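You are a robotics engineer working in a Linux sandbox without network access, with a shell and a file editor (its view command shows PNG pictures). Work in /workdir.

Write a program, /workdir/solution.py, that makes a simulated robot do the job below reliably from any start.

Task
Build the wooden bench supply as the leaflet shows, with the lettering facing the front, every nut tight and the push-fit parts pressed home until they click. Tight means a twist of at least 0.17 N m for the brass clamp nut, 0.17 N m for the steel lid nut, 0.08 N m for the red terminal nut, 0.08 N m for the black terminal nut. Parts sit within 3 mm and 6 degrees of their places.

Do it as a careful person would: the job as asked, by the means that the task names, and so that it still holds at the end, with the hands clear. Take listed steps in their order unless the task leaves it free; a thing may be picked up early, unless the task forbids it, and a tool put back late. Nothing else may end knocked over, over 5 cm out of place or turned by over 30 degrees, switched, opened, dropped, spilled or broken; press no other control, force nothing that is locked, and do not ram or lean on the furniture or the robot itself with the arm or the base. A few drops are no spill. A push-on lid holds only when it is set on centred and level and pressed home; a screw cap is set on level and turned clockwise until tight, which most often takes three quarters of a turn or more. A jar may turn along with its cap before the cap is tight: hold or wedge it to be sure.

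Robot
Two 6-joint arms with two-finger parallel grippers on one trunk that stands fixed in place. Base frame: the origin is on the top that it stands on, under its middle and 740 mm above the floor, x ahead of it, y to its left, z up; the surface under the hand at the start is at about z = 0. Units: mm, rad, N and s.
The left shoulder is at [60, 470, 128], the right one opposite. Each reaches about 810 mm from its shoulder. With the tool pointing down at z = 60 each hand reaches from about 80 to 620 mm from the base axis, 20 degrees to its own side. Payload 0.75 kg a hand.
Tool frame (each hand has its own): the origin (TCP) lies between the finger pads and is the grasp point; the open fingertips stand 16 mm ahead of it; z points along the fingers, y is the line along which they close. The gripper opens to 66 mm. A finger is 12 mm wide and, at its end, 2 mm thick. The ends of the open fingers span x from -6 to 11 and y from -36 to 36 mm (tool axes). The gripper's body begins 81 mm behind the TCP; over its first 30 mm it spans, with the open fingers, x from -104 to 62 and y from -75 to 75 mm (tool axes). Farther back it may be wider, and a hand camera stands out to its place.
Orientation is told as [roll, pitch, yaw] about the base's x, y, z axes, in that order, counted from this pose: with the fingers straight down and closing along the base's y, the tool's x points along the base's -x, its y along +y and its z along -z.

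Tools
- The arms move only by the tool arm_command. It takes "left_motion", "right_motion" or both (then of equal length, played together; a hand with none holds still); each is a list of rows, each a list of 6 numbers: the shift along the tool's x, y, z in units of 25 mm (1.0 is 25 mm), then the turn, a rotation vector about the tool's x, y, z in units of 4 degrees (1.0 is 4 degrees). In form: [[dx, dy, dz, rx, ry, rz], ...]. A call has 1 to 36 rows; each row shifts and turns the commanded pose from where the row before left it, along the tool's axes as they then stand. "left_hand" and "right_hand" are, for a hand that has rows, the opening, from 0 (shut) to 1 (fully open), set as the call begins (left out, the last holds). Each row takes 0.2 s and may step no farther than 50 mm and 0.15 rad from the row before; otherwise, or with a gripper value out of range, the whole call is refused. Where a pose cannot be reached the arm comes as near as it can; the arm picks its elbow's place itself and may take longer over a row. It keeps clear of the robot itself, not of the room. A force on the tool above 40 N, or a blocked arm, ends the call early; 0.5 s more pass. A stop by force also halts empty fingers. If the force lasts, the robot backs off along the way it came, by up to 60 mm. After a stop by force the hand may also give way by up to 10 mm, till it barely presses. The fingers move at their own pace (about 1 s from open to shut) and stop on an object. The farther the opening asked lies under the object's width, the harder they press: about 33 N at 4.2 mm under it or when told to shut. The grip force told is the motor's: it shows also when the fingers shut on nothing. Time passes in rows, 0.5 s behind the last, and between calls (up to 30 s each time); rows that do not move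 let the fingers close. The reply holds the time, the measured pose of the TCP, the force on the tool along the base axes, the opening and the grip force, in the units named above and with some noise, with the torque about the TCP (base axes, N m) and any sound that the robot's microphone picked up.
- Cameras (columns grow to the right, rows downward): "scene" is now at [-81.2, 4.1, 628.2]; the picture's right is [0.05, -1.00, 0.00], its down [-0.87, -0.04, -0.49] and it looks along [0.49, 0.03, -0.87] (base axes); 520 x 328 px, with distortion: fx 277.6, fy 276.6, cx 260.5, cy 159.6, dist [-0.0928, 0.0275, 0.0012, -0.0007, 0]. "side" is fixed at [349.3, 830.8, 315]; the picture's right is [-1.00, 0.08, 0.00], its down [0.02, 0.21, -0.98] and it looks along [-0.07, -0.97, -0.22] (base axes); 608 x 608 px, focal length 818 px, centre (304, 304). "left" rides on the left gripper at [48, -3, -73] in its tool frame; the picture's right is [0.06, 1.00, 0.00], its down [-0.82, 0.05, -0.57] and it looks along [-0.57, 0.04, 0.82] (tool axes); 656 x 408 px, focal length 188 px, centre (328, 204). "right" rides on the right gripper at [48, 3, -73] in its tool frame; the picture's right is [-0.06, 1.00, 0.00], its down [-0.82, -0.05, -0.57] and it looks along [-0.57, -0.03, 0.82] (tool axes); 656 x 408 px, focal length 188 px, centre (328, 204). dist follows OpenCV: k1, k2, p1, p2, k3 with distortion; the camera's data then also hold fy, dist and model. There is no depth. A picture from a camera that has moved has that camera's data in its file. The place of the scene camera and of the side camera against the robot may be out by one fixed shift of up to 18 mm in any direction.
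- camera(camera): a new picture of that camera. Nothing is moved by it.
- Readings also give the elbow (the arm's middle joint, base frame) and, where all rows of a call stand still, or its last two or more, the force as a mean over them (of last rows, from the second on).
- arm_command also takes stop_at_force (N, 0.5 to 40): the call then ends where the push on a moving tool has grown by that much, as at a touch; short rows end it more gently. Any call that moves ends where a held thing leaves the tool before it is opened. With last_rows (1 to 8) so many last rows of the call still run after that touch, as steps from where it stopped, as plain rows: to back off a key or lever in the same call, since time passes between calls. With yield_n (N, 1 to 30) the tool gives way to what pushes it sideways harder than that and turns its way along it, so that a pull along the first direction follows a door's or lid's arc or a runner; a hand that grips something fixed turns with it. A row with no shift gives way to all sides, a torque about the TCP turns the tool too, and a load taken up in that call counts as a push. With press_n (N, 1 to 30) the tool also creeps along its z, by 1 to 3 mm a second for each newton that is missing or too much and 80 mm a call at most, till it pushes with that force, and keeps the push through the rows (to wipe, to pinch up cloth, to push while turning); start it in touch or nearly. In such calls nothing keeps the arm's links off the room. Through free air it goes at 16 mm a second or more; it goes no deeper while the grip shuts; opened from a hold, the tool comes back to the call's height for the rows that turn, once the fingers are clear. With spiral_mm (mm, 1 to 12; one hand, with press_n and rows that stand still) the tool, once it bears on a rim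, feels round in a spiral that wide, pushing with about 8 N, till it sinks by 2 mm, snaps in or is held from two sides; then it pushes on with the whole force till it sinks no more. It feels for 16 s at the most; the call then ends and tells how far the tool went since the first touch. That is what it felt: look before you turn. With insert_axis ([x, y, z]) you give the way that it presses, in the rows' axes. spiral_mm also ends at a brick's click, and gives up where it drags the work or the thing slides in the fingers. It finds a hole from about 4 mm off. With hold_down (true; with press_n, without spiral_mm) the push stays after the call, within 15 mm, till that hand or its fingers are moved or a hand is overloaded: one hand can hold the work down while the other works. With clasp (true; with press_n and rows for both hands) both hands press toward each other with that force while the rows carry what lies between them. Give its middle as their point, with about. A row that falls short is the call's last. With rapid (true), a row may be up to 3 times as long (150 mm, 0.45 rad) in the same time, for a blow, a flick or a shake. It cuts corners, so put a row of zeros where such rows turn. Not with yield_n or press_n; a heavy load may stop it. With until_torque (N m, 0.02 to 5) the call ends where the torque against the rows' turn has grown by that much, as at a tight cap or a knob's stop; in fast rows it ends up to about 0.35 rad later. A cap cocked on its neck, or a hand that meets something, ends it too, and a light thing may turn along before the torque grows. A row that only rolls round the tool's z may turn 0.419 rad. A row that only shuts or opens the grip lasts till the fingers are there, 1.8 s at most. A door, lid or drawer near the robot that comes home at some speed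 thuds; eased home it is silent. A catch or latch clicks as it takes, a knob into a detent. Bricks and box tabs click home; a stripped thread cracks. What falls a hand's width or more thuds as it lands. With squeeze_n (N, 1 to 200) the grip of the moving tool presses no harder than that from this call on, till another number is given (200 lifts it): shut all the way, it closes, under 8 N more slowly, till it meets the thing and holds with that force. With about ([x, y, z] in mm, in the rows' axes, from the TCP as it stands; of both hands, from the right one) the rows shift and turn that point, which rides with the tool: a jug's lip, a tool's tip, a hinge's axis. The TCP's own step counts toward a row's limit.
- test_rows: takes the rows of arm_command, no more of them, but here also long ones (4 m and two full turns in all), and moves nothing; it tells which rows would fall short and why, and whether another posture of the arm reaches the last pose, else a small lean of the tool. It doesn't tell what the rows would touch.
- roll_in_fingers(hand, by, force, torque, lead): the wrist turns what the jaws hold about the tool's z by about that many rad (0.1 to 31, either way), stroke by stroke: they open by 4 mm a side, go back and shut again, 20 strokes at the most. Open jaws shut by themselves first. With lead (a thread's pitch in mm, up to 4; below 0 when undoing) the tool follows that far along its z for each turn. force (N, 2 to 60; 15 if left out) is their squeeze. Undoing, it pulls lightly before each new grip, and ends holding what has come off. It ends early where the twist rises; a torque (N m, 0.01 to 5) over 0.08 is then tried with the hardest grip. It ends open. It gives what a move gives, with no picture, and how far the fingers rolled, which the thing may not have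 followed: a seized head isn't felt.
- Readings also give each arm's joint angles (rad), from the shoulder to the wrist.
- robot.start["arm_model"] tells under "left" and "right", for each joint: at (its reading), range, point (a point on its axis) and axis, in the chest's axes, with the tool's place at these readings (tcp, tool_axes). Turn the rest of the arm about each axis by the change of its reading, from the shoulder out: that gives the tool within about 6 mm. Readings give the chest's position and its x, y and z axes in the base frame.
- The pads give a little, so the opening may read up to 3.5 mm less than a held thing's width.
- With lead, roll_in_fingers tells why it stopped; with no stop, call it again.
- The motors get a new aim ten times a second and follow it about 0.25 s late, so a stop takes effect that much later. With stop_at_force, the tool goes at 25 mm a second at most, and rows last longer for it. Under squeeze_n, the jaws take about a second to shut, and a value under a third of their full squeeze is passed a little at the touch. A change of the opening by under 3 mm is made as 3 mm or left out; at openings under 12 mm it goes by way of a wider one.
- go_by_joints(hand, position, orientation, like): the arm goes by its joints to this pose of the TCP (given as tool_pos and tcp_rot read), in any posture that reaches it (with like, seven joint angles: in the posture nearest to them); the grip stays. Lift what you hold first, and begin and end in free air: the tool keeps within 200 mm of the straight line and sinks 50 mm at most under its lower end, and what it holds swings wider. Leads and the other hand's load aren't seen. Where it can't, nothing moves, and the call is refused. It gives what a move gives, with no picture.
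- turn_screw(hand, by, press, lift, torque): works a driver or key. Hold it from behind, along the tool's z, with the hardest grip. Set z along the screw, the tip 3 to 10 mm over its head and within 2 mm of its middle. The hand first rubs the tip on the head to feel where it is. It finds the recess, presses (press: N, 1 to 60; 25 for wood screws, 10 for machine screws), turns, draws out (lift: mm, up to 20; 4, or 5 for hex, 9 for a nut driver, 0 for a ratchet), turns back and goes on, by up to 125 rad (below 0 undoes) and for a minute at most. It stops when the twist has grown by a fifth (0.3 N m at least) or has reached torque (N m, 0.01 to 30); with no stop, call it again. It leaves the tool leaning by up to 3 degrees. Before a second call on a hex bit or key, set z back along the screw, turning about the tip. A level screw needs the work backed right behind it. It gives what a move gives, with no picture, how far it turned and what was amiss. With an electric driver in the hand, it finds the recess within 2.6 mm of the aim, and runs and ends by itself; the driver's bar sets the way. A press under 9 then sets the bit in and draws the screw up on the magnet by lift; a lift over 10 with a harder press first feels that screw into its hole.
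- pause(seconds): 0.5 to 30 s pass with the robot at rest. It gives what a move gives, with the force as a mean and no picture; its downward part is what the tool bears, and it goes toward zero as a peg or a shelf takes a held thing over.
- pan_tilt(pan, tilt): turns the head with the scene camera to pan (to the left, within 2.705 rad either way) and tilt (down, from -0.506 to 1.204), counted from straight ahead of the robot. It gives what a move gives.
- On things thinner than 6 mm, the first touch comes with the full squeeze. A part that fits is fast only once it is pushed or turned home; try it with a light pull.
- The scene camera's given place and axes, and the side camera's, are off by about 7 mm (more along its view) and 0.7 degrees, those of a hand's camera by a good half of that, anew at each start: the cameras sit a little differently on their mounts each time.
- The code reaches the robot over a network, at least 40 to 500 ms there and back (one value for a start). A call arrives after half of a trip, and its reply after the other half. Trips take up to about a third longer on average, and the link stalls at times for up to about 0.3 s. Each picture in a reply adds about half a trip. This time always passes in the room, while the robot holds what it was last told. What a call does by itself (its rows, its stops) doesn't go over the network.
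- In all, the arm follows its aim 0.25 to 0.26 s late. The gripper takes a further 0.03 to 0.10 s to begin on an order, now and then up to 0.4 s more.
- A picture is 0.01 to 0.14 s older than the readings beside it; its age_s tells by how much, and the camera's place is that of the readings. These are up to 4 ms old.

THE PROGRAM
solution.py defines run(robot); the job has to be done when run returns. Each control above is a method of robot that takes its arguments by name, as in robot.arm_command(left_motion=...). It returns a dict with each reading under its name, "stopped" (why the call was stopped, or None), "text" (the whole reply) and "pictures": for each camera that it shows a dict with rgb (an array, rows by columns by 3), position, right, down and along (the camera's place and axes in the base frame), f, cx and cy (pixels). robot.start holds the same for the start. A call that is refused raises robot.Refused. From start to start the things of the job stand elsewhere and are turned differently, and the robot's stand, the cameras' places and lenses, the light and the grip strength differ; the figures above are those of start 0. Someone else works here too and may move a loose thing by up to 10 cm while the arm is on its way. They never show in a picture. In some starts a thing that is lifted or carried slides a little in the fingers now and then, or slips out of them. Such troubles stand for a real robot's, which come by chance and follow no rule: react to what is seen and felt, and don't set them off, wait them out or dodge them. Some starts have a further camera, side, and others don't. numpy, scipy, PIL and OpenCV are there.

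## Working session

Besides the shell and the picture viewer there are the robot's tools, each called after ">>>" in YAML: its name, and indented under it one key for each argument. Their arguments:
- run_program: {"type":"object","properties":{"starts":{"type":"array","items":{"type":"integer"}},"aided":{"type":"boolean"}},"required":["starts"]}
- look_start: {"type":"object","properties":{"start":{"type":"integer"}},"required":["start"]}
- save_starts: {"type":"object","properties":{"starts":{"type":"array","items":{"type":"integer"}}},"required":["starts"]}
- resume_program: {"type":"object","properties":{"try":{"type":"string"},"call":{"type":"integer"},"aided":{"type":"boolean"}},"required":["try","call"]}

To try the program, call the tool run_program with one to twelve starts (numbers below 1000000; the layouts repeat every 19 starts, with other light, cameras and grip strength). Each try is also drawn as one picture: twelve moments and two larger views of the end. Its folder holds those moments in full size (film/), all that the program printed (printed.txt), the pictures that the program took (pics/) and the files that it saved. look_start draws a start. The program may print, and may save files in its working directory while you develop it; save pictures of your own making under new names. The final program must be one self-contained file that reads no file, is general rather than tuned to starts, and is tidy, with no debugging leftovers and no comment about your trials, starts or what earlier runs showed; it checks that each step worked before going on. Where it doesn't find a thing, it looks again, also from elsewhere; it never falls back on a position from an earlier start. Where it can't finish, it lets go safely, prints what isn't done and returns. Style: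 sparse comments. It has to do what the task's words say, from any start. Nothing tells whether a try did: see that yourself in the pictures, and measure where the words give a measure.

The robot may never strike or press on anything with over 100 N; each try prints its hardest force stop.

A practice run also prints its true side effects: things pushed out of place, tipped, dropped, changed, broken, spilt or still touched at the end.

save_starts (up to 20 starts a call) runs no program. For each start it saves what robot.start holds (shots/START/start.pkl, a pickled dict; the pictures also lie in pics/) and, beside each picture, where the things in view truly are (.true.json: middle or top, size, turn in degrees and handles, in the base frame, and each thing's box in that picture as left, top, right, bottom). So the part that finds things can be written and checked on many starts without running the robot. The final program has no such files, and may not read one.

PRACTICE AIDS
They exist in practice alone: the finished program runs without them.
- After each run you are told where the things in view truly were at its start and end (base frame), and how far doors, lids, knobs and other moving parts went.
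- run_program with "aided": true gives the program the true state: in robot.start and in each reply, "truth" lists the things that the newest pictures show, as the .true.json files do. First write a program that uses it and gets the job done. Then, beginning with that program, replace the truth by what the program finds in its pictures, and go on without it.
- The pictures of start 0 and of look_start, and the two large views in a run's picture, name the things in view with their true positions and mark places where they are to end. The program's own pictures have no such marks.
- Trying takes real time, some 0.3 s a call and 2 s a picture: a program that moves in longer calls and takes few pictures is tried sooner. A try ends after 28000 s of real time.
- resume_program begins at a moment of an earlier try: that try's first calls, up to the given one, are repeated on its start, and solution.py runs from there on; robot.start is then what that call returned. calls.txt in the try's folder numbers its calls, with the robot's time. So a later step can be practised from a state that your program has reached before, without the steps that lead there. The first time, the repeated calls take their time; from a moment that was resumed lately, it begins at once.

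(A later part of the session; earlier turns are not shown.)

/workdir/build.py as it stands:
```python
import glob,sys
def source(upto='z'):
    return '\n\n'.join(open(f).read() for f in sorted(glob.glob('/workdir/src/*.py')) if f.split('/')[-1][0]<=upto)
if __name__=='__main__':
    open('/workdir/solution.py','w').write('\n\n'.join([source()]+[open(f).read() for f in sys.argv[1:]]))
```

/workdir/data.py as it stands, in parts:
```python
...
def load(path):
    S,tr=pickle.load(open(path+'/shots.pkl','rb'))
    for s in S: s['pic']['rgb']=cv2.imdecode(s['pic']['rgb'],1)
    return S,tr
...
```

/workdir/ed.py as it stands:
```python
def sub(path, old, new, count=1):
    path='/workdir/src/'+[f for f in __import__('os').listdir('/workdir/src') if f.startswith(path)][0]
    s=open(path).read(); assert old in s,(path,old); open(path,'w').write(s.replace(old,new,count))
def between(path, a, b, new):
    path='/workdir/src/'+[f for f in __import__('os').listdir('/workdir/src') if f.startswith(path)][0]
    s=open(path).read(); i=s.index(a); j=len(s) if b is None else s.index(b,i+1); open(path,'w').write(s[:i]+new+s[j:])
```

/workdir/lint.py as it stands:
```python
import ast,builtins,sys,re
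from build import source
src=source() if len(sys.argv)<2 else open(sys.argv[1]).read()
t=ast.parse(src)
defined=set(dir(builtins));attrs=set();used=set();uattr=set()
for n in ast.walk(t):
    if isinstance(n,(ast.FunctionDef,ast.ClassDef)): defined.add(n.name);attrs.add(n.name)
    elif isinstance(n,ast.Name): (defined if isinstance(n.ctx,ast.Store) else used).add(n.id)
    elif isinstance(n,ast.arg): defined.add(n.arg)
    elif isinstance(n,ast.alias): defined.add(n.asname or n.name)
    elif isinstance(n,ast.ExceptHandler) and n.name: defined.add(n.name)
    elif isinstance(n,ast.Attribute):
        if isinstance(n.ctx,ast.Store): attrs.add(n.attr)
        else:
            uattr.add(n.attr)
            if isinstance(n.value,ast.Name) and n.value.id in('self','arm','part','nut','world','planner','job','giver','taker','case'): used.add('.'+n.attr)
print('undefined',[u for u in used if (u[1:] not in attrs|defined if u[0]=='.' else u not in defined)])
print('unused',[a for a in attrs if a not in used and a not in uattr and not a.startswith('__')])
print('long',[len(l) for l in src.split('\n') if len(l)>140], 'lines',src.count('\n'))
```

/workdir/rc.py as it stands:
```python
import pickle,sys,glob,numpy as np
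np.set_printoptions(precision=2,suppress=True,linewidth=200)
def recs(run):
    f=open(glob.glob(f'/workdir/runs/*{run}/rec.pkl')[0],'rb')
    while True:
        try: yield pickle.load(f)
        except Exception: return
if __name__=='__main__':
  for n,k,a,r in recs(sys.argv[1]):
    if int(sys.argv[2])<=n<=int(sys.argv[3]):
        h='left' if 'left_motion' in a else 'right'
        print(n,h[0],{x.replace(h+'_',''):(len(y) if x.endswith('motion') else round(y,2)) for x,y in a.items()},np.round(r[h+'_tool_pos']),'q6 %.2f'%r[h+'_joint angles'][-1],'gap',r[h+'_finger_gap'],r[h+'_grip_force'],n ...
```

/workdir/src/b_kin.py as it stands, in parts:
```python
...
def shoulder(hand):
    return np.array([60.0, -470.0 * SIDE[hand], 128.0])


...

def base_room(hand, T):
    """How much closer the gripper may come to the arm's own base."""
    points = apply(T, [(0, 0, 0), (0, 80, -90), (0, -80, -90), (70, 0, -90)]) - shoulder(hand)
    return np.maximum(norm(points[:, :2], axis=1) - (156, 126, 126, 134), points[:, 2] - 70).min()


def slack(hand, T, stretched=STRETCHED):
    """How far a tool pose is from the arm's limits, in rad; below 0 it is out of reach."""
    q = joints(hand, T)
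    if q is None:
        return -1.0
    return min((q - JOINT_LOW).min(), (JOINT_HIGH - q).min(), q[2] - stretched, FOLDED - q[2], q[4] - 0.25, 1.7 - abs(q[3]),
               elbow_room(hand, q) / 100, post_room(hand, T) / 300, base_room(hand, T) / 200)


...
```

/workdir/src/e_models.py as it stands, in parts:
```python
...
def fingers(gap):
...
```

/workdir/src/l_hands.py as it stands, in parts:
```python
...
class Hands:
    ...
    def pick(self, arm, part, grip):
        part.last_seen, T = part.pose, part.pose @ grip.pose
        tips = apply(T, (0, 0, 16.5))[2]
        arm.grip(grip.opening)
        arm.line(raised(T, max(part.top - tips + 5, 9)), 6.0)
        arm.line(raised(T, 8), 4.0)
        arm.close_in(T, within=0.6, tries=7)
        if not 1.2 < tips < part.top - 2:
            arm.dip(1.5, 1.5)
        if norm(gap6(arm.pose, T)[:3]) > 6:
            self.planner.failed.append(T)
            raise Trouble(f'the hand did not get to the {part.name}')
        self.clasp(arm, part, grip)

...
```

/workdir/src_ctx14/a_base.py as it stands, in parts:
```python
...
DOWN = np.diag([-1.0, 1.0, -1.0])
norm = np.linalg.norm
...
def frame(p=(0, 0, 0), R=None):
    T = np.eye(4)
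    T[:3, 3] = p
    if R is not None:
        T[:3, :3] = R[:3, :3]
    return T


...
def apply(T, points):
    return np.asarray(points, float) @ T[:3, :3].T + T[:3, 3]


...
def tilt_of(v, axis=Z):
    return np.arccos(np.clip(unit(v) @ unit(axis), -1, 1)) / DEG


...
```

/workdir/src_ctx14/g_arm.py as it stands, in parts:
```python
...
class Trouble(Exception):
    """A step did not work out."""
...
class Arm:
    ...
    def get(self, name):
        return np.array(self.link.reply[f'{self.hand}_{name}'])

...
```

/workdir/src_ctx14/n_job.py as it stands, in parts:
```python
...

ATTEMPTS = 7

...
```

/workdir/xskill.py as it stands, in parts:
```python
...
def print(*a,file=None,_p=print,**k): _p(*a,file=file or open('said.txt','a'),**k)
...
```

```bash
cd /workdir; cat > q9.py <<'E'
from rc import *
from build import source
exec(source())
PTS=[(0, 0, 0), (0,36,16),(0,-36,16),(0,55,-29),(0,-55,-29),(0, 80, -90), (0, -80, -90), (70, 0, -90)]
for d in sorted(glob.glob('runs/03[89]*')+glob.glob('runs/04*')):
    try: R=list(recs(d[5:]))
    except Exception: continue
    last=None
    for n,k,a,r in R:
        for h in('left','right'):
            if h+'_motion' not in a: continue
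            t=r.get(h+' hand out of reach, approached as far as the arm can','')
            T=frame(r[h+'_tool_pos'],Rotation.from_euler('xyz',r[h+'_tcp_rot']).as_matrix()@DOWN)
            if base_room(h,T)<-3 or 'body' in t:
                if last is not None and norm(last[0]-T[:3,3])<10 and last[1]==bool(t): continue
                last=T[:3,3],bool(t);g=r[h+'_finger_gap']
                P=apply(T,np.r_[fingers(round(g)).corners])-shoulder(h)*(1,1,0);rr=norm(P[:,:2],axis=1);i=rr.argmin()
                print(d[5:],n,'STOP' if t else 'ok  ',T[:3,3].round(),'gap %.0f lean %.0f'%(g,tilt_of(T[:3,2],-Z)),norm((apply(T,PTS)-shoulder(h))[:,:2],axis=1).round(),'fing %.0f z%.0f'%(rr[i],P[i,2]),r[h+'_joint angles'][3])
E
python3 q9.py
```

```text
038_start114 104 ok   [138. 316.  66.] gap 66 lean 1 [173. 174. 180. 177. 185. 184. 195. 102.] fing 146 z116 2.597
038_start114 107 ok   [134. 314.  55.] gap 66 lean 2 [172. 172. 181. 174. 187. 181. 197. 102.] fing 143 z105 2.623
038_start114 108 ok   [136. 315.  44.] gap 66 lean 2 [172. 172. 180. 175. 186. 183. 196. 102.] fing 144 z94 2.642
038_start114 111 ok   [137. 316.  33.] gap 56 lean 2 [172. 173. 179. 176. 185. 183. 195. 102.] fing 144 z84 2.662
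038_start114 112 ok   [134. 320.  55.] gap 56 lean 2 [168. 168. 175. 172. 182. 180. 193.  99.] fing 140 z106 2.623
038_start114 1136 ok   [ 111. -295.   55.] gap 66 lean 1 [182. 187. 184. 193. 189. 204. 197. 114.] fing 158 z108 2.578
038_start114 1139 ok   [ 114. -296.   40.] gap 29 lean 2 [182. 186. 185. 191. 190. 202. 199. 114.] fing 155 z92 2.606
038_start114 1141 ok   [ 116. -295.   29.] gap 29 lean 1 [184. 188. 187. 193. 192. 202. 199. 114.] fing 156 z81 2.63
038_start114 1147 ok   [ 113. -300.   46.] gap 16 lean 2 [178. 181. 181. 187. 186. 198. 196. 110.] fing 151 z99 2.602
038_start114 1249 ok   [ 158. -363.   52.] gap 66 lean 15 [145. 149. 142. 167. 157. 193. 180. 102.] fing 132 z107 2.562
038_start114 1252 ok   [ 156. -366.   39.] gap 35 lean 15 [142. 145. 139. 164. 154. 190. 176.  98.] fing 127 z93 2.595
038_start114 1254 ok   [ 160. -360.   29.] gap 35 lean 13 [149. 153. 146. 170. 159. 195. 180. 102.] fing 132 z82 2.604
038_start114 1257 ok   [ 156. -365.   22.] gap 35 lean 16 [142. 145. 139. 165. 155. 192. 177. 100.] fing 128 z76 2.611
038_start114 1259 ok   [ 153. -367.   44.] gap 21 lean 17 [139. 142. 135. 162. 152. 190. 175.  98.] fing 125 z98 2.581
038_start118 1132 ok   [  28. -285.   74.] gap 66 lean 2 [188. 153. 223. 134. 240. 109. 263. 213.] fing 121 z126 2.552
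038_start118 1134 ok   [  86. -308.   60.] gap 66 lean 3 [164. 136. 196. 121. 212. 105. 233. 209.] fing 98 z111 2.644
038_start118 1137 ok   [  83. -308.   45.] gap 42 lean 3 [164. 134. 196. 119. 212. 103. 233. 207.] fing 107 z97 2.677
038_start118 1140 ok   [  85. -308.   32.] gap 42 lean 3 [164. 135. 196. 120. 212. 104. 233. 208.] fing 108 z85 2.7
038_start118 1143 ok   [  83. -311.   54.] gap 29 lean 3 [161. 132. 193. 118. 210. 103. 232. 207.] fing 111 z108 2.653
038_start118 1178 ok   [ 229. -463.   54.] gap 66 lean 9 [169. 204. 134. 222. 117. 246.  98. 160.] fing 103 z107 2.625
038_start118 1181 ok   [ 228. -461.   40.] gap 35 lean 9 [168. 203. 134. 222. 117. 246.  99. 159.] fing 118 z93 2.651
038_start118 1182 ok   [ 228. -462.   29.] gap 35 lean 9 [168. 203. 133. 221. 117. 246.  98. 159.] fing 117 z82 2.672
038_start118 1186 ok   [ 225. -462.   43.] gap 21 lean 9 [165. 200. 130. 219. 114. 244.  96. 157.] fing 122 z97 2.649
038_start118 1405 ok   [ 176. -327.   54.] gap 66 lean 3 [184. 193. 182. 199. 183. 208. 188. 113.] fing 152 z103 2.599
038_start118 1408 ok   [ 176. -328.   40.] gap 29 lean 3 [183. 193. 181. 198. 182. 208. 188. 112.] fing 152 z90 2.63
038_start118 1411 ok   [ 177. -330.   26.] gap 29 lean 2 [183. 192. 181. 198. 182. 207. 188. 112.] fing 151 z76 2.653
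038_start118 1417 ok   [ 175. -331.   50.] gap 16 lean 3 [180. 190. 179. 196. 179. 205. 184. 109.] fing 148 z100 2.62
038_start119 102 ok   [125. 307.  66.] gap 66 lean 6 [175. 184. 171. 195. 177. 211. 189. 115.] fing 150 z119 2.531
038_start119 105 ok   [125. 308.  50.] gap 66 lean 6 [175. 183. 171. 194. 177. 210. 189. 115.] fing 149 z102 2.567
038_start119 106 ok   [124. 308.  38.] gap 66 lean 6 [175. 183. 171. 194. 178. 210. 190. 115.] fing 150 z91 2.583
038_start119 114 ok   [124. 311.  52.] gap 57 lean 7 [171. 180. 167. 191. 173. 208. 186. 112.] fing 146 z105 2.569
038_start119 1826 ok   [ 254. -375.   48.] gap 66 lean 38 [216. 253. 188. 262. 158. 280. 121. 214.] fing 140 z96 2.611
038_start119 1829 ok   [ 255. -375.   33.] gap 37 lean 38 [217. 255. 190. 263. 159. 280. 122. 215.] fing 155 z82 2.63
038_start119 1831 ok   [ 255. -376.   20.] gap 37 lean 38 [216. 254. 189. 262. 158. 278. 120. 212.] fing 154 z67 2.651
038_start119 1836 ok   [ 252. -377.   38.] gap 23 lean 38 [213. 250. 186. 259. 155. 276. 118. 212.] fing 158 z87 2.634
038_start119 1888 ok   [ 167. -352.   62.] gap 66 lean 5 [159. 186. 135. 203. 128. 227. 124. 124.] fing 102 z115 2.606
038_start119 1891 ok   [ 166. -353.   47.] gap 43 lean 5 [158. 184. 133. 202. 127. 226. 123. 123.] fing 107 z101 2.639
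038_start119 1894 STOP [ 165. -353.   46.] gap 43 lean 5 [158. 184. 133. 202. 127. 226. 123. 123.] fing 107 z100 2.641
038_start119 1903 ok   [ 164. -353.   46.] gap 0 lean 5 [157. 183. 132. 201. 126. 225. 122. 122.] fing 120 z100 2.642
038_start119 1907 ok   [ 164. -354.   88.] gap 50 lean 6 [155. 182. 131. 200. 125. 224. 122. 121.] fing 104 z142 2.55
038_start119 1911 ok   [ 166. -351.   62.] gap 66 lean 5 [160. 187. 135. 204. 129. 228. 124. 125.] fing 103 z116 2.601
038_start119 1914 ok   [ 166. -352.   46.] gap 43 lean 5 [159. 185. 134. 203. 128. 227. 124. 124.] fing 109 z100 2.637
038_start119 1919 STOP [ 166. -352.   44.] gap 43 lean 5 [158. 185. 134. 203. 128. 227. 124. 124.] fing 108 z98 2.641
038_start119 1926 ok   [ 165. -352.   43.] gap 0 lean 5 [158. 185. 133. 203. 127. 227. 123. 123.] fing 122 z97 2.642
038_start119 1930 ok   [ 164. -353.   86.] gap 51 lean 5 [157. 183. 132. 202. 126. 226. 122. 123.] fing 104 z141 2.552
038_start119 1934 ok   [ 166. -350.   64.] gap 66 lean 5 [160. 187. 136. 205. 129. 229. 124. 125.] fing 103 z117 2.599
038_start119 1937 ok   [ 165. -352.   47.] gap 43 lean 5 [158. 185. 134. 203. 127. 227. 123. 124.] fing 108 z101 2.635
038_start119 1939 STOP [ 166. -351.   45.] gap 43 lean 5 [159. 186. 135. 204. 128. 227. 124. 124.] fing 109 z99 2.641
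038_start119 1949 ok   [ 165. -351.   44.] gap 0 lean 5 [158. 185. 134. 203. 127. 226. 123. 123.] fing 122 z98 2.644
038_start119 1953 ok   [ 164. -353.   86.] gap 50 lean 5 [157. 183. 132. 201. 126. 225. 122. 121.] fing 104 z140 2.555
038_start119 1957 ok   [ 167. -350.   60.] gap 65 lean 6 [160. 187. 136. 205. 129. 229. 126. 125.] fing 104 z114 2.602
038_start119 1960 ok   [ 165. -352.   49.] gap 42 lean 5 [158. 184. 133. 202. 127. 226. 123. 123.] fing 108 z103 2.634
038_start119 1962 STOP [ 165. -353.   48.] gap 42 lean 5 [157. 184. 133. 202. 126. 226. 123. 123.] fing 107 z102 2.635
038_start119 1972 ok   [ 164. -352.   48.] gap 0 lean 6 [157. 184. 133. 202. 126. 226. 122. 122.] fing 121 z101 2.639
038_start119 1976 ok   [ 166. -354.   88.] gap 50 lean 6 [157. 184. 133. 202. 127. 226. 124. 122.] fing 106 z142 2.545
038_start119 1980 ok   [ 167. -350.   61.] gap 66 lean 5 [160. 187. 136. 205. 129. 229. 125. 125.] fing 103 z115 2.602
038_start119 1983 ok   [ 166. -352.   46.] gap 43 lean 5 [159. 185. 134. 203. 127. 227. 123. 123.] fing 108 z100 2.641
038_start119 1985 STOP [ 167. -352.   45.] gap 43 lean 5 [159. 186. 135. 204. 128. 227. 123. 124.] fing 108 z99 2.641
038_start119 1995 ok   [ 165. -353.   44.] gap 0 lean 6 [157. 184. 132. 202. 126. 226. 123. 123.] fing 121 z98 2.644
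038_start119 1999 ok   [ 165. -354.   84.] gap 50 lean 6 [157. 183. 132. 202. 127. 227. 124. 124.] fing 106 z139 2.55
038_start119 2003 ok   [ 167. -350.   63.] gap 66 lean 5 [161. 188. 136. 205. 129. 229. 125. 125.] fing 103 z116 2.601
038_start119 2006 STOP [ 165. -353.   50.] gap 43 lean 5 [157. 184. 133. 202. 126. 225. 121. 122.] fing 106 z104 2.637
038_start119 2018 ok   [ 164. -353.   48.] gap 0 lean 6 [156. 183. 131. 201. 125. 225. 122. 122.] fing 120 z102 2.639
038_start119 2022 ok   [ 164. -353.   90.] gap 50 lean 5 [156. 183. 131. 201. 125. 225. 121. 122.] fing 104 z144 2.546
038_start119 2026 ok   [ 166. -351.   63.] gap 66 lean 5 [159. 186. 134. 203. 128. 227. 123. 124.] fing 102 z117 2.604
038_start119 2029 ok   [ 166. -352.   46.] gap 43 lean 5 [159. 186. 135. 204. 128. 227. 124. 124.] fing 109 z99 2.637
038_start119 2031 STOP [ 166. -352.   44.] gap 43 lean 5 [159. 185. 134. 203. 128. 227. 124. 124.] fing 109 z98 2.639
038_start119 2041 ok   [ 166. -353.   43.] gap 0 lean 6 [158. 184. 133. 202. 127. 227. 124. 123.] fing 122 z97 2.642
038_start119 2045 ok   [ 165. -355.   86.] gap 50 lean 6 [156. 182. 131. 200. 126. 225. 123. 122.] fing 104 z140 2.552
038_start120 1635 ok   [ 180. -312.   54.] gap 29 lean 2 [199. 206. 197. 213. 199. 224. 206. 131.] fing 169 z106 2.531
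038_start120 1636 ok   [ 178. -312.   40.] gap 29 lean 2 [198. 206. 195. 213. 198. 224. 204. 130.] fing 168 z92 2.559
038_start120 1639 ok   [ 178. -313.   28.] gap 29 lean 2 [197. 205. 194. 212. 197. 223. 203. 129.] fing 167 z79 2.583
038_start120 1644 ok   [ 178. -315.   50.] gap 16 lean 2 [195. 203. 193. 211. 196. 223. 203. 128.] fing 166 z102 2.545
038_start121 948 STOP [ 133. -341.   52.] gap 66 lean 32 [148. 167. 122. 198. 138. 239. 166. 142.] fing 116 z44 2.45
038_start121 949 ok   [ 133. -341.   52.] gap 66 lean 32 [148. 166. 121. 197. 137. 238. 165. 141.] fing 115 z44 2.452
038_start121 951 ok   [ 134. -344.   93.] gap 66 lean 32 [146. 164. 121. 195. 137. 237. 166. 140.] fing 114 z85 2.388
038_start121 955 STOP [ 133. -340.   51.] gap 66 lean 32 [149. 168. 122. 199. 138. 240. 166. 143.] fing 116 z43 2.449
038_start121 956 ok   [ 133. -341.   51.] gap 66 lean 32 [148. 167. 122. 198. 137. 240. 165. 142.] fing 116 z43 2.45
038_start121 958 ok   [ 132. -343.   94.] gap 66 lean 32 [146. 164. 119. 195. 135. 237. 163. 139.] fing 113 z86 2.391
038_start121 962 STOP [ 134. -340.   52.] gap 66 lean 32 [149. 168. 122. 199. 138. 240. 166. 143.] fing 116 z44 2.447
038_start121 963 ok   [ 133. -341.   52.] gap 66 lean 32 [148. 167. 122. 198. 138. 240. 165. 142.] fing 116 z44 2.449
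038_start121 965 ok   [ 132. -342.   95.] gap 66 lean 32 [147. 165. 120. 196. 136. 238. 164. 140.] fing 114 z87 2.388
038_start121 969 STOP [ 135. -342.   52.] gap 66 lean 32 [148. 166. 122. 197. 138. 239. 166. 141.] fing 116 z44 2.447
038_start121 970 ok   [ 134. -343.   52.] gap 66 lean 32 [148. 165. 122. 196. 138. 238. 166. 141.] fing 115 z44 2.45
038_start121 972 ok   [ 132. -347.   92.] gap 66 lean 32 [143. 161. 117. 192. 133. 233. 162. 136.] fing 110 z85 2.402
038_start121 976 STOP [ 132. -339.   50.] gap 66 lean 32 [149. 168. 122. 199. 138. 240. 165. 143.] fing 116 z42 2.452
038_start121 977 ok   [ 132. -340.   50.] gap 66 lean 32 [149. 167. 122. 198. 137. 240. 164. 142.] fing 116 z41 2.454
038_start121 979 ok   [ 129. -345.   96.] gap 66 lean 32 [143. 161. 116. 192. 133. 233. 161. 136.] fing 110 z87 2.398
038_start121 983 ok   [ 133. -340.   50.] gap 66 lean 32 [149. 167. 122. 198. 138. 240. 165. 142.] fing 116 z42 2.452
038_start121 990 ok   [ 133. -351.  166.] gap 66 lean 11 [140. 170. 110. 193.  98. 224.  83. 136.] fing 79 z220 2.358
038_start122 950 STOP [ 104. -319.   57.] gap 66 lean 15 [157. 188. 124. 210. 116. 239. 112. 142.] fing 98 z110 2.585
038_start122 951 ok   [ 104. -320.   57.] gap 66 lean 15 [156. 187. 123. 209. 115. 238. 112. 141.] fing 97 z110 2.588
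038_start122 953 ok   [ 101. -325.  100.] gap 66 lean 15 [150. 182. 117. 203. 110. 232. 107. 135.] fing 91 z153 2.51
038_start122 957 ok   [ 103. -321.   58.] gap 66 lean 15 [155. 187. 122. 209. 114. 238. 111. 142.] fing 96 z112 2.583
038_start122 960 ok   [ 100. -324.   40.] gap 37 lean 15 [151. 183. 117. 205. 109. 234. 105. 138.] fing 104 z93 2.634
038_start122 962 ok   [ 103. -323.   28.] gap 37 lean 14 [153. 185. 120. 206. 111. 234. 105. 137.] fing 104 z80 2.665
038_start122 967 ok   [  99. -328.   44.] gap 23 lean 16 [147. 179. 113. 201. 106. 232. 104. 136.] fing 107 z98 2.628
038_start122 1044 ok   [ 230. -436.   59.] gap 66 lean 2 [173. 175. 179. 178. 186. 185. 198. 105.] fing 147 z113 2.599
038_start122 1047 ok   [ 232. -439.   45.] gap 43 lean 1 [174. 175. 181. 179. 187. 185. 199. 105.] fing 146 z97 2.627
038_start122 1050 ok   [ 231. -439.   33.] gap 43 lean 2 [174. 175. 180. 178. 187. 186. 199. 105.] fing 146 z85 2.649
038_start122 1052 ok   [ 229. -438.   56.] gap 29 lean 2 [172. 173. 178. 177. 185. 184. 197. 103.] fing 143 z109 2.606
038_start122 1256 ok   [ 142. -301.   56.] gap 66 lean 4 [188. 197. 185. 203. 187. 213. 194. 119.] fing 157 z105 2.569
038_start122 1259 ok   [ 143. -302.   41.] gap 29 lean 2 [187. 196. 185. 203. 187. 214. 193. 119.] fing 157 z92 2.597
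038_start122 1262 ok   [ 142. -303.   28.] gap 29 lean 1 [186. 195. 183. 202. 185. 214. 191. 118.] fing 156 z79 2.623
038_start122 1268 ok   [ 140. -304.   50.] gap 16 lean 2 [184. 194. 182. 201. 183. 213. 189. 116.] fing 154 z101 2.587
038_start122 1392 ok   [  34. -276.   39.] gap 35 lean 2 [196. 207. 191. 215. 192. 227. 196. 129.] fing 163 z90 2.573
038_start122 1394 ok   [  33. -272.   28.] gap 35 lean 2 [200. 211. 195. 218. 194. 229. 197. 131.] fing 165 z77 2.597
038_start122 1397 ok   [  34. -280.   45.] gap 21 lean 2 [192. 203. 186. 212. 187. 225. 192. 126.] fing 159 z96 2.573
040_start123 1214 ok   [ 192. -310.   72.] gap 66 lean 40 [207. 176. 245. 149. 257. 119. 279. 202.] fing 139 z143 2.553
040_start128 1648 ok   [ 225. -431.   55.] gap 66 lean 6 [169. 171. 172. 180. 182. 195. 196. 108.] fing 150 z109 2.571
040_start128 1651 ok   [ 226. -432.   38.] gap 34 lean 6 [170. 171. 173. 180. 182. 195. 197. 109.] fing 148 z92 2.601
040_start128 1653 ok   [ 228. -431.   26.] gap 34 lean 4 [172. 173. 176. 181. 184. 194. 197. 109.] fing 148 z79 2.628
040_start128 1658 ok   [ 222. -432.   45.] gap 21 lean 6 [166. 167. 169. 176. 179. 191. 195. 106.] fing 144 z99 2.595
040_start131 1272 ok   [199. 338.  72.] gap 66 lean 6 [192. 155. 227. 138. 248. 116. 274. 214.] fing 133 z129 2.508
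040_start132 239 ok   [193. 399. 165.] gap 66 lean 9 [151. 140. 172. 131. 179. 121. 191.  86.] fing 99 z211 2.429
040_start138 102 ok   [127. 307.  68.] gap 66 lean 13 [176. 183. 170. 199. 182. 221. 200. 128.] fing 157 z119 2.463
040_start138 105 ok   [124. 307.  50.] gap 66 lean 13 [175. 182. 169. 198. 181. 220. 200. 127.] fing 157 z101 2.496
040_start138 106 ok   [123. 306.  37.] gap 66 lean 13 [176. 182. 170. 198. 183. 220. 202. 128.] fing 158 z89 2.512
040_start138 113 ok   [124. 309.  50.] gap 56 lean 13 [173. 179. 167. 195. 179. 218. 199. 125.] fing 154 z101 2.499
040_start138 1076 ok   [ 255. -377.   51.] gap 66 lean 38 [216. 253. 188. 262. 158. 280. 121. 213.] fing 140 z99 2.608
040_start138 1079 ok   [ 253. -377.   34.] gap 37 lean 38 [214. 251. 186. 260. 156. 278. 120. 213.] fing 152 z82 2.634
040_start138 1080 ok   [ 254. -376.   23.] gap 37 lean 38 [216. 253. 188. 262. 158. 279. 121. 214.] fing 154 z71 2.641
040_start138 1085 ok   [ 251. -376.   38.] gap 23 lean 38 [213. 250. 185. 259. 155. 276. 118. 211.] fing 157 z87 2.635
040_start138 1143 ok   [ 169. -353.   61.] gap 66 lean 12 [160. 185. 134. 206. 133. 234. 136. 129.] fing 109 z114 2.555
040_start138 1146 ok   [ 165. -353.   45.] gap 43 lean 12 [157. 183. 131. 204. 129. 231. 133. 127.] fing 112 z97 2.597
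040_start138 1149 STOP [ 168. -352.   34.] gap 43 lean 12 [160. 185. 134. 205. 131. 233. 134. 128.] fing 114 z86 2.613
040_start138 1154 ok   [ 167. -353.   34.] gap 43 lean 12 [159. 185. 133. 205. 131. 232. 134. 128.] fing 113 z86 2.613
040_start138 1157 ok   [ 165. -355.   58.] gap 29 lean 12 [156. 181. 131. 202. 129. 229. 133. 125.] fing 115 z110 2.576
< truncated lines 129-136 >
...133. 319.  53.] gap 56 lean 3 [167. 167. 175. 171. 182. 181. 194. 100.] fing 140 z104 2.62
041_start152 1323 ok   [ 112. -295.   53.] gap 66 lean 1 [182. 187. 184. 192. 189. 203. 197. 113.] fing 157 z106 2.583
041_start152 1326 ok   [ 114. -297.   40.] gap 29 lean 2 [182. 185. 184. 191. 190. 201. 199. 114.] fing 155 z92 2.606
041_start152 1329 ok   [ 113. -297.   26.] gap 29 lean 2 [181. 185. 183. 191. 189. 202. 198. 113.] fing 154 z78 2.63
041_start152 1333 ok   [ 111. -299.   48.] gap 16 lean 2 [178. 182. 181. 189. 186. 200. 196. 111.] fing 152 z101 2.594
041_start152 1449 ok   [ 155. -363.   53.] gap 66 lean 15 [143. 148. 140. 166. 154. 193. 176. 100.] fing 129 z108 2.567
041_start152 1452 ok   [ 157. -365.   39.] gap 35 lean 15 [143. 147. 141. 165. 156. 191. 178. 100.] fing 128 z93 2.59
041_start152 1454 ok   [ 158. -362.   27.] gap 35 lean 14 [146. 150. 143. 168. 157. 193. 178. 100.] fing 130 z80 2.615
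041_start152 1458 ok   [ 154. -366.   45.] gap 21 lean 16 [140. 143. 137. 163. 153. 190. 176.  98.] fing 126 z99 2.581
041_start156 1149 ok   [  91. -304.   59.] gap 66 lean 8 [169. 200. 139. 217. 128. 241. 119. 141.] fing 106 z111 2.597
041_start156 1152 ok   [  89. -304.   46.] gap 43 lean 8 [168. 199. 138. 217. 128. 241. 118. 141.] fing 114 z99 2.623
041_start156 1155 ok   [  88. -305.   31.] gap 43 lean 9 [167. 198. 137. 217. 127. 241. 118. 141.] fing 113 z84 2.649
041_start156 1158 ok   [  88. -307.   55.] gap 29 lean 8 [165. 196. 135. 214. 124. 238. 115. 138.] fing 116 z108 2.615
041_start156 1191 ok   [ 229. -462.   56.] gap 66 lean 9 [169. 204. 135. 223. 118. 246.  99. 159.] fing 103 z108 2.621
041_start156 1194 ok   [ 228. -462.   39.] gap 35 lean 9 [168. 203. 133. 221. 117. 245.  98. 158.] fing 117 z93 2.655
041_start156 1195 ok   [ 229. -463.   29.] gap 35 lean 9 [169. 204. 134. 222. 118. 247.  99. 160.] fing 118 z83 2.667
041_start156 1199 ok   [ 223. -464.   43.] gap 21 lean 9 [163. 198. 128. 217. 113. 242.  95. 155.] fing 120 z97 2.653
041_start156 1446 ok   [ 174. -328.   55.] gap 66 lean 3 [182. 192. 180. 197. 181. 207. 186. 111.] fing 151 z105 2.602
041_start156 1449 ok   [ 176. -329.   42.] gap 29 lean 3 [182. 192. 181. 197. 182. 206. 187. 111.] fing 151 z92 2.628
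041_start156 1451 ok   [ 180. -329.   31.] gap 29 lean 4 [185. 194. 184. 199. 184. 206. 187. 111.] fing 152 z80 2.658
041_start156 1455 ok   [ 173. -333.   48.] gap 16 lean 2 [178. 187. 176. 193. 178. 203. 184. 107.] fing 147 z99 2.623
041_start157 102 ok   [126. 308.  67.] gap 66 lean 13 [174. 181. 168. 197. 180. 219. 199. 126.] fing 155 z118 2.471
041_start157 105 ok   [124. 306.  48.] gap 66 lean 13 [176. 182. 170. 198. 182. 221. 201. 128.] fing 157 z99 2.494
041_start157 106 ok   [123. 308.  35.] gap 66 lean 13 [174. 180. 168. 196. 180. 219. 199. 126.] fing 155 z86 2.524
041_start157 110 ok   [121. 312.  50.] gap 57 lean 14 [169. 176. 163. 192. 176. 216. 196. 123.] fing 151 z102 2.505
041_start157 1045 ok   [ 254. -375.   50.] gap 66 lean 39 [216. 253. 189. 261. 158. 277. 120. 213.] fing 138 z98 2.625
041_start157 1048 ok   [ 253. -374.   32.] gap 37 lean 38 [215. 252. 188. 261. 157. 278. 120. 213.] fing 152 z80 2.639
041_start157 1050 ok   [ 256. -376.   19.] gap 37 lean 38 [217. 255. 190. 263. 159. 279. 121. 213.] fing 154 z67 2.653
041_start157 1054 ok   [ 253. -375.   38.] gap 23 lean 38 [215. 252. 188. 261. 157. 278. 120. 213.] fing 159 z87 2.634
041_start157 1104 ok   [ 168. -353.   60.] gap 66 lean 12 [159. 184. 133. 205. 132. 233. 136. 129.] fing 109 z112 2.56
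041_start157 1107 ok   [ 166. -353.   45.] gap 43 lean 12 [158. 184. 132. 205. 130. 232. 134. 128.] fing 113 z97 2.594
041_start157 1110 STOP [ 168. -350.   37.] gap 43 lean 11 [161. 187. 136. 206. 133. 233. 134. 128.] fing 115 z88 2.615
041_start157 1117 ok   [ 167. -351.   36.] gap 29 lean 11 [160. 186. 134. 206. 132. 232. 134. 128.] fing 118 z87 2.616
041_start157 1118 ok   [ 164. -354.   58.] gap 29 lean 12 [156. 182. 131. 202. 128. 230. 131. 126.] fing 115 z110 2.578
041_start159 1013 STOP [ 136. -341.   52.] gap 66 lean 32 [150. 168. 123. 199. 139. 240. 167. 143.] fing 117 z44 2.445
041_start159 1014 ok   [ 136. -341.   52.] gap 66 lean 31 [149. 167. 123. 198. 139. 240. 166. 142.] fing 117 z43 2.449
041_start159 1016 ok   [ 134. -343.   95.] gap 66 lean 32 [147. 165. 121. 196. 137. 238. 165. 140.] fing 115 z87 2.384
041_start159 1020 ok   [ 133. -341.   51.] gap 66 lean 32 [148. 167. 121. 198. 137. 240. 165. 142.] fing 116 z43 2.45
041_start159 1023 ok   [ 132. -348.   37.] gap 37 lean 32 [142. 160. 116. 191. 132. 233. 161. 135.] fing 117 z28 2.489
041_start159 1025 ok   [ 134. -346.   24.] gap 37 lean 30 [144. 162. 119. 192. 134. 232. 162. 134.] fing 120 z15 2.508
041_start159 1028 ok   [ 128. -350.   42.] gap 23 lean 33 [138. 156. 111. 187. 128. 230. 158. 133.] fing 117 z34 2.491
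041_start162 1195 ok   [ 171. -309.   54.] gap 66 lean 42 [196. 168. 233. 137. 242. 101. 261. 191.] fing 121 z98 2.653
041_start166 1667 ok   [ 225. -430.   52.] gap 66 lean 6 [170. 171. 173. 180. 183. 194. 197. 109.] fing 150 z105 2.574
041_start166 1670 ok   [ 157. -359.  163.] gap 66 lean 9 [147. 176. 123. 192. 109. 215.  92. 119.] fing 82 z215 2.403
042_start175 1048 ok   [  90. -302.   62.] gap 66 lean 8 [171. 202. 142. 220. 130. 243. 121. 143.] fing 108 z114 2.583
042_start175 1051 ok   [  90. -303.   44.] gap 43 lean 8 [170. 200. 140. 218. 130. 243. 121. 143.] fing 116 z97 2.616
042_start175 1054 ok   [  90. -304.   33.] gap 43 lean 8 [169. 200. 139. 218. 129. 242. 120. 142.] fing 115 z85 2.642
042_start175 1056 ok   [  88. -307.   52.] gap 29 lean 9 [166. 196. 136. 215. 125. 239. 117. 140.] fing 118 z106 2.609
042_start175 1077 ok   [ 230. -463.   55.] gap 66 lean 9 [170. 206. 136. 224. 119. 248. 100. 160.] fing 105 z108 2.618
042_start175 1080 ok   [ 229. -462.   37.] gap 35 lean 8 [170. 204. 135. 223. 119. 247. 100. 160.] fing 119 z91 2.651
042_start175 1081 ok   [ 228. -463.   26.] gap 35 lean 9 [168. 203. 133. 221. 117. 245.  98. 158.] fing 117 z80 2.676
042_start175 1086 ok   [ 223. -462.   42.] gap 21 lean 9 [164. 198. 129. 217. 113. 242.  95. 155.] fing 121 z96 2.653
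042_start175 1318 ok   [ 177. -327.   56.] gap 66 lean 3 [185. 194. 183. 200. 184. 209. 190. 114.] fing 154 z105 2.592
042_start175 1321 ok   [ 176. -329.   40.] gap 29 lean 3 [183. 192. 181. 198. 183. 207. 188. 112.] fing 152 z90 2.628
042_start175 1323 ok   [ 177. -328.   30.] gap 29 lean 4 [184. 194. 183. 199. 183. 207. 187. 111.] fing 152 z79 2.656
042_start175 1327 ok   [ 173. -332.   50.] gap 16 lean 3 [178. 188. 176. 194. 178. 204. 183. 108.] fing 147 z99 2.621
042_start176 102 ok   [126. 308.  67.] gap 66 lean 13 [175. 181. 169. 198. 180. 220. 199. 127.] fing 156 z118 2.468
042_start176 105 ok   [123. 306.  49.] gap 66 lean 13 [175. 181. 170. 197. 182. 220. 201. 127.] fing 157 z100 2.498
042_start176 106 ok   [123. 307.  37.] gap 66 lean 13 [175. 181. 169. 197. 182. 220. 201. 127.] fing 157 z89 2.513
042_start176 110 ok   [121. 313.  50.] gap 57 lean 14 [169. 175. 163. 192. 175. 215. 195. 122.] fing 150 z102 2.508
042_start176 960 ok   [ 254. -375.   50.] gap 66 lean 38 [216. 253. 188. 262. 158. 278. 120. 213.] fing 139 z98 2.616
042_start176 976 ok   [ 229. -464.   49.] gap 66 lean 38 [169. 204. 132. 226. 119. 259. 117. 168.] fing 110 z99 2.545
042_start176 979 ok   [ 226. -464.   32.] gap 37 lean 38 [166. 201. 129. 224. 118. 257. 117. 166.] fing 122 z82 2.562
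042_start176 981 STOP [ 227. -462.   24.] gap 37 lean 38 [167. 202. 130. 224. 118. 258. 117. 166.] fing 123 z75 2.567
042_start176 991 ok   [ 226. -462.   24.] gap 37 lean 38 [166. 201. 129. 223. 117. 257. 116. 166.] fing 122 z75 2.571
042_start176 993 ok   [ 224. -460.   68.] gap 45 lean 38 [164. 199. 127. 221. 115. 255. 114. 164.] fing 116 z118 2.525
042_start176 997 ok   [ 228. -459.   48.] gap 66 lean 38 [169. 132. 204. 119. 225. 116. 258. 213.] fing 112 z107 2.546
042_start176 1000 ok   [ 227. -459.   35.] gap 37 lean 38 [168. 131. 203. 118. 225. 115. 257. 212.] fing 125 z94 2.564
042_start176 1001 STOP [ 228. -459.   34.] gap 37 lean 38 [168. 131. 203. 118. 225. 115. 258. 212.] fing 125 z93 2.566
042_start176 1012 ok   [ 227. -458.   34.] gap 37 lean 38 [167. 131. 202. 117. 224. 114. 257. 211.] fing 124 z93 2.567
042_start176 1014 ok   [ 224. -458.   76.] gap 45 lean 38 [165. 128. 200. 115. 222. 112. 254. 209.] fing 118 z135 2.522
042_start176 1018 ok   [ 227. -466.   48.] gap 66 lean 38 [167. 202. 131. 225. 119. 258. 117. 167.] fing 109 z98 2.543
042_start176 1021 ok   [ 228. -464.   33.] gap 37 lean 37 [168. 203. 131. 225. 119. 258. 116. 167.] fing 123 z83 2.562
042_start176 1023 STOP [ 227. -463.   25.] gap 37 lean 37 [167. 202. 131. 225. 118. 258. 117. 167.] fing 123 z75 2.567
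042_start176 1033 ok   [ 227. -462.   24.] gap 37 lean 38 [167. 202. 130. 224. 118. 258. 117. 166.] fing 123 z74 2.569
042_start176 1035 ok   [ 224. -460.   68.] gap 45 lean 38 [164. 199. 127. 222. 115. 255. 115. 164.] fing 117 z118 2.524
042_start176 1039 ok   [ 227. -459.   48.] gap 66 lean 38 [168. 131. 203. 118. 225. 116. 258. 213.] fing 111 z107 2.548
042_start176 1042 ok   [ 227. -459.   35.] gap 37 lean 38 [167. 130. 202. 117. 224. 115. 257. 212.] fing 124 z93 2.567
042_start176 1043 STOP [ 227. -459.   34.] gap 37 lean 38 [168. 131. 203. 118. 224. 115. 257. 212.] fing 124 z93 2.567
042_start176 1054 ok   [ 226. -459.   34.] gap 37 lean 38 [167. 130. 202. 117. 224. 114. 256. 211.] fing 124 z92 2.571
042_start176 1056 ok   [ 224. -458.   77.] gap 45 lean 39 [164. 128. 199. 115. 221. 113. 254. 209.] fing 118 z135 2.519
042_start176 1060 ok   [ 227. -466.   47.] gap 66 lean 37 [167. 202. 130. 224. 118. 258. 117. 166.] fing 109 z97 2.546
042_start176 1063 ok   [ 227. -464.   34.] gap 37 lean 38 [168. 202. 131. 225. 118. 258. 117. 167.] fing 123 z84 2.559
042_start176 1067 STOP [ 228. -462.   25.] gap 37 lean 38 [168. 203. 132. 226. 119. 259. 118. 168.] fing 124 z75 2.564
042_start176 1075 ok   [ 227. -462.   25.] gap 37 lean 38 [168. 202. 131. 225. 119. 258. 117. 167.] fing 123 z75 2.566
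042_start176 1077 ok   [ 225. -461.   68.] gap 45 lean 38 [165. 200. 128. 222. 116. 256. 116. 165.] fing 117 z118 2.522
042_start176 1081 ok   [ 227. -458.   48.] gap 66 lean 38 [168. 131. 203. 118. 224. 115. 257. 212.] fing 111 z106 2.552
042_start176 1084 ok   [ 226. -459.   34.] gap 37 lean 38 [167. 130. 202. 117. 224. 115. 257. 212.] fing 124 z93 2.567
042_start176 1085 STOP [ 226. -459.   34.] gap 37 lean 38 [167. 130. 202. 117. 224. 115. 256. 212.] fing 124 z93 2.567
042_start176 1096 ok   [ 226. -459.   34.] gap 37 lean 38 [166. 129. 201. 116. 223. 114. 256. 211.] fing 123 z93 2.569
042_start176 1098 ok   [ 222. -458.   77.] gap 45 lean 38 [163. 126. 198. 113. 220. 111. 253. 208.] fing 116 z136 2.524
042_start176 1102 ok   [ 230. -464.   50.] gap 66 lean 31 [170. 205. 134. 227. 120. 257. 112. 168.] fing 110 z100 2.562
042_start176 1105 ok   [ 228. -461.   35.] gap 37 lean 31 [169. 204. 132. 225. 118. 255. 111. 165.] fing 122 z89 2.59
042_start176 1106 STOP [ 228. -462.   32.] gap 37 lean 31 [168. 203. 132. 225. 118. 255. 111. 165.] fing 122 z87 2.594
042_start176 1117 ok   [ 227. -461.   32.] gap 37 lean 31 [167. 202. 131. 224. 117. 255. 110. 165.] fing 121 z82 2.595
042_start176 1119 ok   [ 226. -460.   75.] gap 45 lean 31 [166. 201. 130. 223. 116. 254. 109. 164.] fing 117 z125 2.531
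042_start176 1126 ok   [ 170. -351.   62.] gap 66 lean 12 [162. 187. 136. 207. 134. 235. 138. 131.] fing 111 z114 2.552
042_start176 1129 ok   [ 166. -354.   45.] gap 43 lean 12 [157. 182. 131. 203. 130. 231. 133. 127.] fing 112 z97 2.595
042_start176 1132 STOP [ 168. -352.   36.] gap 43 lean 11 [160. 186. 135. 205. 132. 231. 134. 127.] fing 114 z86 2.618
042_start176 1139 ok   [ 167. -352.   35.] gap 29 lean 11 [160. 185. 134. 205. 132. 231. 134. 127.] fing 118 z86 2.62
042_start176 1140 ok   [ 165. -353.   58.] gap 29 lean 11 [158. 183. 132. 203. 130. 230. 132. 125.] fing 116 z110 2.58
042_start177 1368 ok   [ 179. -312.   40.] gap 29 lean 2 [198. 197. 205. 199. 212. 205. 224. 130.] fing 169 z92 2.559
042_start177 1371 ok   [ 178. -312.   27.] gap 29 lean 2 [197. 196. 204. 199. 212. 204. 224. 130.] fing 168 z79 2.581
042_start177 1373 ok   [ 176. -314.   50.] gap 15 lean 2 [194. 193. 201. 196. 209. 203. 222. 128.] fing 166 z103 2.545
042_start179 921 ok   [ 103. -321.   56.] gap 66 lean 22 [155. 185. 120. 209. 116. 241. 119. 143.] fing 99 z110 2.56
042_start179 924 ok   [ 103. -322.   41.] gap 37 lean 23 [154. 185. 120. 209. 115. 242. 118. 145.] fing 111 z95 2.583
042_start179 925 ok   [ 104. -324.   30.] gap 37 lean 22 [152. 183. 118. 207. 114. 240. 118. 142.] fing 109 z85 2.601
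042_start179 929 ok   [ 102. -326.   21.] gap 37 lean 22 [150. 181. 116. 205. 112. 238. 116. 141.] fing 107 z76 2.62
042_start179 932 ok   [ 101. -327.   44.] gap 23 lean 22 [148. 179. 114. 203. 110. 236. 114. 139.] fing 111 z99 2.592
042_start179 1006 ok   [ 231. -435.   60.] gap 66 lean 2 [175. 176. 180. 180. 187. 186. 198. 105.] fing 148 z113 2.599
042_start179 1009 ok   [ 232. -440.   45.] gap 43 lean 2 [174. 175. 181. 178. 188. 185. 200. 106.] fing 146 z98 2.625
042_start179 1012 ok   [ 232. -440.   33.] gap 43 lean 2 [175. 175. 181. 179. 188. 186. 200. 106.] fing 147 z85 2.644
042_start179 1017 ok   [ 229. -439.   58.] gap 29 lean 2 [172. 172. 179. 176. 186. 182. 198. 103.] fing 143 z110 2.608
042_start179 1237 ok   [ 141. -300.   53.] gap 66 lean 3 [189. 198. 185. 206. 188. 217. 195. 122.] fing 159 z104 2.56
042_start179 1240 ok   [ 144. -301.   41.] gap 29 lean 2 [189. 197. 187. 204. 189. 215. 195. 120.] fing 159 z92 2.59
042_start179 1243 ok   [ 142. -302.   27.] gap 29 lean 1 [187. 196. 185. 203. 187. 214. 192. 118.] fing 156 z78 2.623
042_start179 1245 ok   [ 141. -303.   52.] gap 16 lean 1 [186. 195. 183. 202. 185. 213. 191. 117.] fing 155 z102 2.581
042_start179 1362 ok   [  34. -273.   55.] gap 65 lean 2 [198. 209. 193. 217. 194. 229. 198. 131.] fing 165 z106 2.538
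042_start179 1365 ok   [  33. -275.   39.] gap 34 lean 2 [197. 208. 191. 216. 192. 228. 196. 130.] fing 163 z89 2.573
042_start179 1368 ok   [  34. -277.   22.] gap 34 lean 2 [194. 206. 189. 214. 190. 227. 195. 129.] fing 162 z73 2.599
042_start179 1376 ok   [  34. -277.   46.] gap 21 lean 1 [194. 206. 189. 214. 190. 226. 193. 127.] fing 161 z97 2.569
042_start181 1343 ok   [ 170. -308.   52.] gap 66 lean 49 [196. 234. 170. 241. 136. 258.  99. 183.] fing 119 z88 2.67
042_start185 1522 ok   [ 225. -428.   53.] gap 66 lean 5 [171. 172. 174. 181. 183. 195. 197. 109.] fing 151 z107 2.573
042_start185 1525 ok   [ 225. -431.   39.] gap 35 lean 6 [169. 170. 173. 179. 182. 194. 197. 108.] fing 147 z93 2.601
042_start185 1527 ok   [ 226. -430.   28.] gap 35 lean 4 [171. 173. 175. 181. 183. 194. 195. 108.] fing 148 z81 2.63
042_start185 1530 ok   [ 220. -432.   46.] gap 21 lean 6 [165. 166. 168. 175. 178. 191. 193. 105.] fing 142 z99 2.597
```

```bash
cd /workdir; cat > p4.py <<'E'
from ed import *
between('b_','def base_room','def slack','''def base_room(hand, T):
    """How much closer the gripper may come to the arm's own base."""
    points = apply(T, [(0, 0, 0), (0, 0, -100), (0, 55, -29), (0, -55, -29)]) - shoulder(hand)
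    return max((norm(points[:, :2], axis=1) - (135, 165, 108, 108)).min(), points[1, 2] - 90)


''')
sub('l_','''            self.planner.failed.append(T)
            raise Trouble(f'the hand did not get''','''            self.planner.failed += [T, T]
            raise Trouble(f'the hand did not get''')
sub('n_','ATTEMPTS = 7','ATTEMPTS = 9')
E
python3 p4.py; export OMP_NUM_THREADS=1 OPENBLAS_NUM_THREADS=1; (python3 plan_all.py 0 7 5 > v/d1.txt 2>&1 & python3 plan_all.py 4 8 14 > v/d2.txt 2>&1; wait); cat v/d1.txt v/d2.txt; python3 build.py; python3 lint.py
```

```text
0 strain 0 tran:l1 disc:l1 bras:l1 boar:l2 heat:Hl0 capa:Hl0 back:l1 fron:l0 lid:r0 lid :l0 lid :r0 outl:Sr5Ur3l2 volt:r2 swit:Ur3r2 knob:r3 14s
7 strain 6 tran:r0 disc:l3 bras:r0 boar:l1 heat:Hl0 capa:Hl0 back:l4 fron:l1 lid:r0 lid :Ul1r0 lid :r0 outl:Ur6r2 volt:r2 swit:Sr2Ur3r2 knob:r2 14s
5 strain 0 tran:l2 disc:l1 bras:l1 boar:l1 heat:Hl0 capa:Hr0 back:l2 fron:l0 lid:r0 lid :l0 lid :r0 outl:Ur4l2 volt:r5 swit:Sl3Ul3r2 knob:l1 20s
4 strain 23 -> 0 [-14. -21.   0.] tran:r0 disc:l4 bras:Ul0r0 boar:r1 heat:Hl0 capa:Hl0 back:l6 fron:l2 lid:r0 lid :Ul3r0 lid :r0 outl:Ur4r2 volt:r4 swit:Sr4Ur3r2 knob:r0 15s
8 strain 0 tran:r0 disc:l1 bras:r0 boar:l1 heat:Hl0 capa:Hl0 back:l1 fron:l2 lid:r1 lid :r0 lid :r0 outl:Sr6Ur3r2 volt:r3 swit:Ur4r2 knob:r0 12s
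14 strain 18 -> 0 [-28.   7.   0.] tran:r0 disc:l2 bras:Ul2r0 boar:l1 heat:Hr0 capa:Hl0 back:l2 fron:l0 lid:r1 lid :Ur1l0 lid :r0 outl:Ur10l3 volt:r2 swit:Sr4Ur3r2 knob:r1 16s
undefined []
unused ['run']
long [] lines 2551
```

```bash
cd /workdir; ls runs | awk -F_start '{printf "%s:%d(%d) ", $1,$2,$2%19}' | tr ' ' '\n' | grep -E "\((1|13|18)\)" | tr '\n' ' '; for s in 1 13 18; do python3 -c "
import json,glob
T={}
for f in glob.glob('shots/$s/pics/*.true.json'):
    for t in json.load(open(f))['things']:
        if 'disc' in t['name'] or 'board' in t['name']: T[t['name']]=t
for t in T.values(): print($s,{k:t[k] for k in t if k in('name','centre','size','yaw','tilt','foot_top_z')})
"; done; grep -n "def disc_solids" -A4 src/e_models.py;  grep -n "def board_solids" -A12 src/e_models.py
```

```text
002:1(1) 012:13(13) 015:13(13) 028:20(1) 028:37(18) 031:39(1) 032:39(1) 033:51(13) 036:77(1) 037:89(13) 037:96(1) 040:132(18) 1 {'name': 'steel clamp disc', 'centre': [189.0, 278.0, 18.0], 'size': [44.0, 42.0, 4.0], 'yaw': -88.0, 'tilt': 0, 'foot_top_z': [16.0, 20.0]}
1 {'name': 'green regulator board', 'centre': [173.0, 269.0, 26.0], 'size': [104.0, 42.0, 16.0], 'yaw': 94.0, 'tilt': 1, 'foot_top_z': [17.0, 34.0]}
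13 {'name': 'steel clamp disc', 'centre': [223.0, 221.0, 18.0], 'size': [44.0, 42.0, 4.0], 'yaw': -90.0, 'tilt': 2, 'foot_top_z': [15.0, 21.0]}
13 {'name': 'green regulator board', 'centre': [247.0, 243.0, 25.0], 'size': [104.0, 42.0, 16.0], 'yaw': -1.0, 'tilt': 2, 'foot_top_z': [16.0, 35.0]}
18 {'name': 'steel clamp disc', 'centre': [273.0, 271.0, 18.0], 'size': [44.0, 42.0, 4.0], 'yaw': -90.0, 'tilt': 0, 'foot_top_z': [16.0, 20.0]}
18 {'name': 'green regulator board', 'centre': [261.0, 292.0, 25.0], 'size': [104.0, 42.0, 16.0], 'yaw': 109.0, 'tilt': 0, 'foot_top_z': [17.0, 33.0]}
136:def disc_solids():
137-    return [rod(0, 0, 21.6, 0, 2.2, STEEL, n=28), rod(0, 0, 9.6, 2.2, 4, STEEL, weight=0.5), decal(circle(0, 0, 3.1, 12), 4, HOLE)]
138-
139-
140-def rack_solids():
80:def board_solids():
81-    a = np.linspace(-36, 36, 5) * DEG
82-    s = [box(-52, 52, -21, 21, -1.6, 0, GREEN), box(-4.8, 4.8, -18.7, -3.3, 0, 14, BLUE), box(-4.7, 4.7, 5.3, 16.8, 0, 4.9, BLACK),
83-         decal(np.r_[[(-22, 0)], np.c_[-22 - 15.3 * np.cos(a), 15.3 * np.sin(a)]], 0, WHITE)]
84-    s += [decal(circle(46 * k, 12 * k, 2.1, 10), 0, HOLE, weight=0.5) for k in SIDES]
85-    return s + [decal(circle(x, 0, 1, 8), 0, HOLE, 2, weight=0.5) for x in (-27, -17, 11, 37)]
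86-
87-
88-def sink_solids():
89-    s = [box(-16, 16, -4, 0, 0, 30, STEEL), box(-5, 5, -8.5, -4, 3, 17, BLACK, weight=0.3)]
90-    s += [box(7.6 * k - 0.8, 7.6 * k + 0.8, 0, 8.7, 0, 30, STEEL) for k in range(-2, 3)]
91-    return s + [rod(13 * k, 0, 0.8, -5, 0, STEEL, n=8) for k in SIDES]
92-
```

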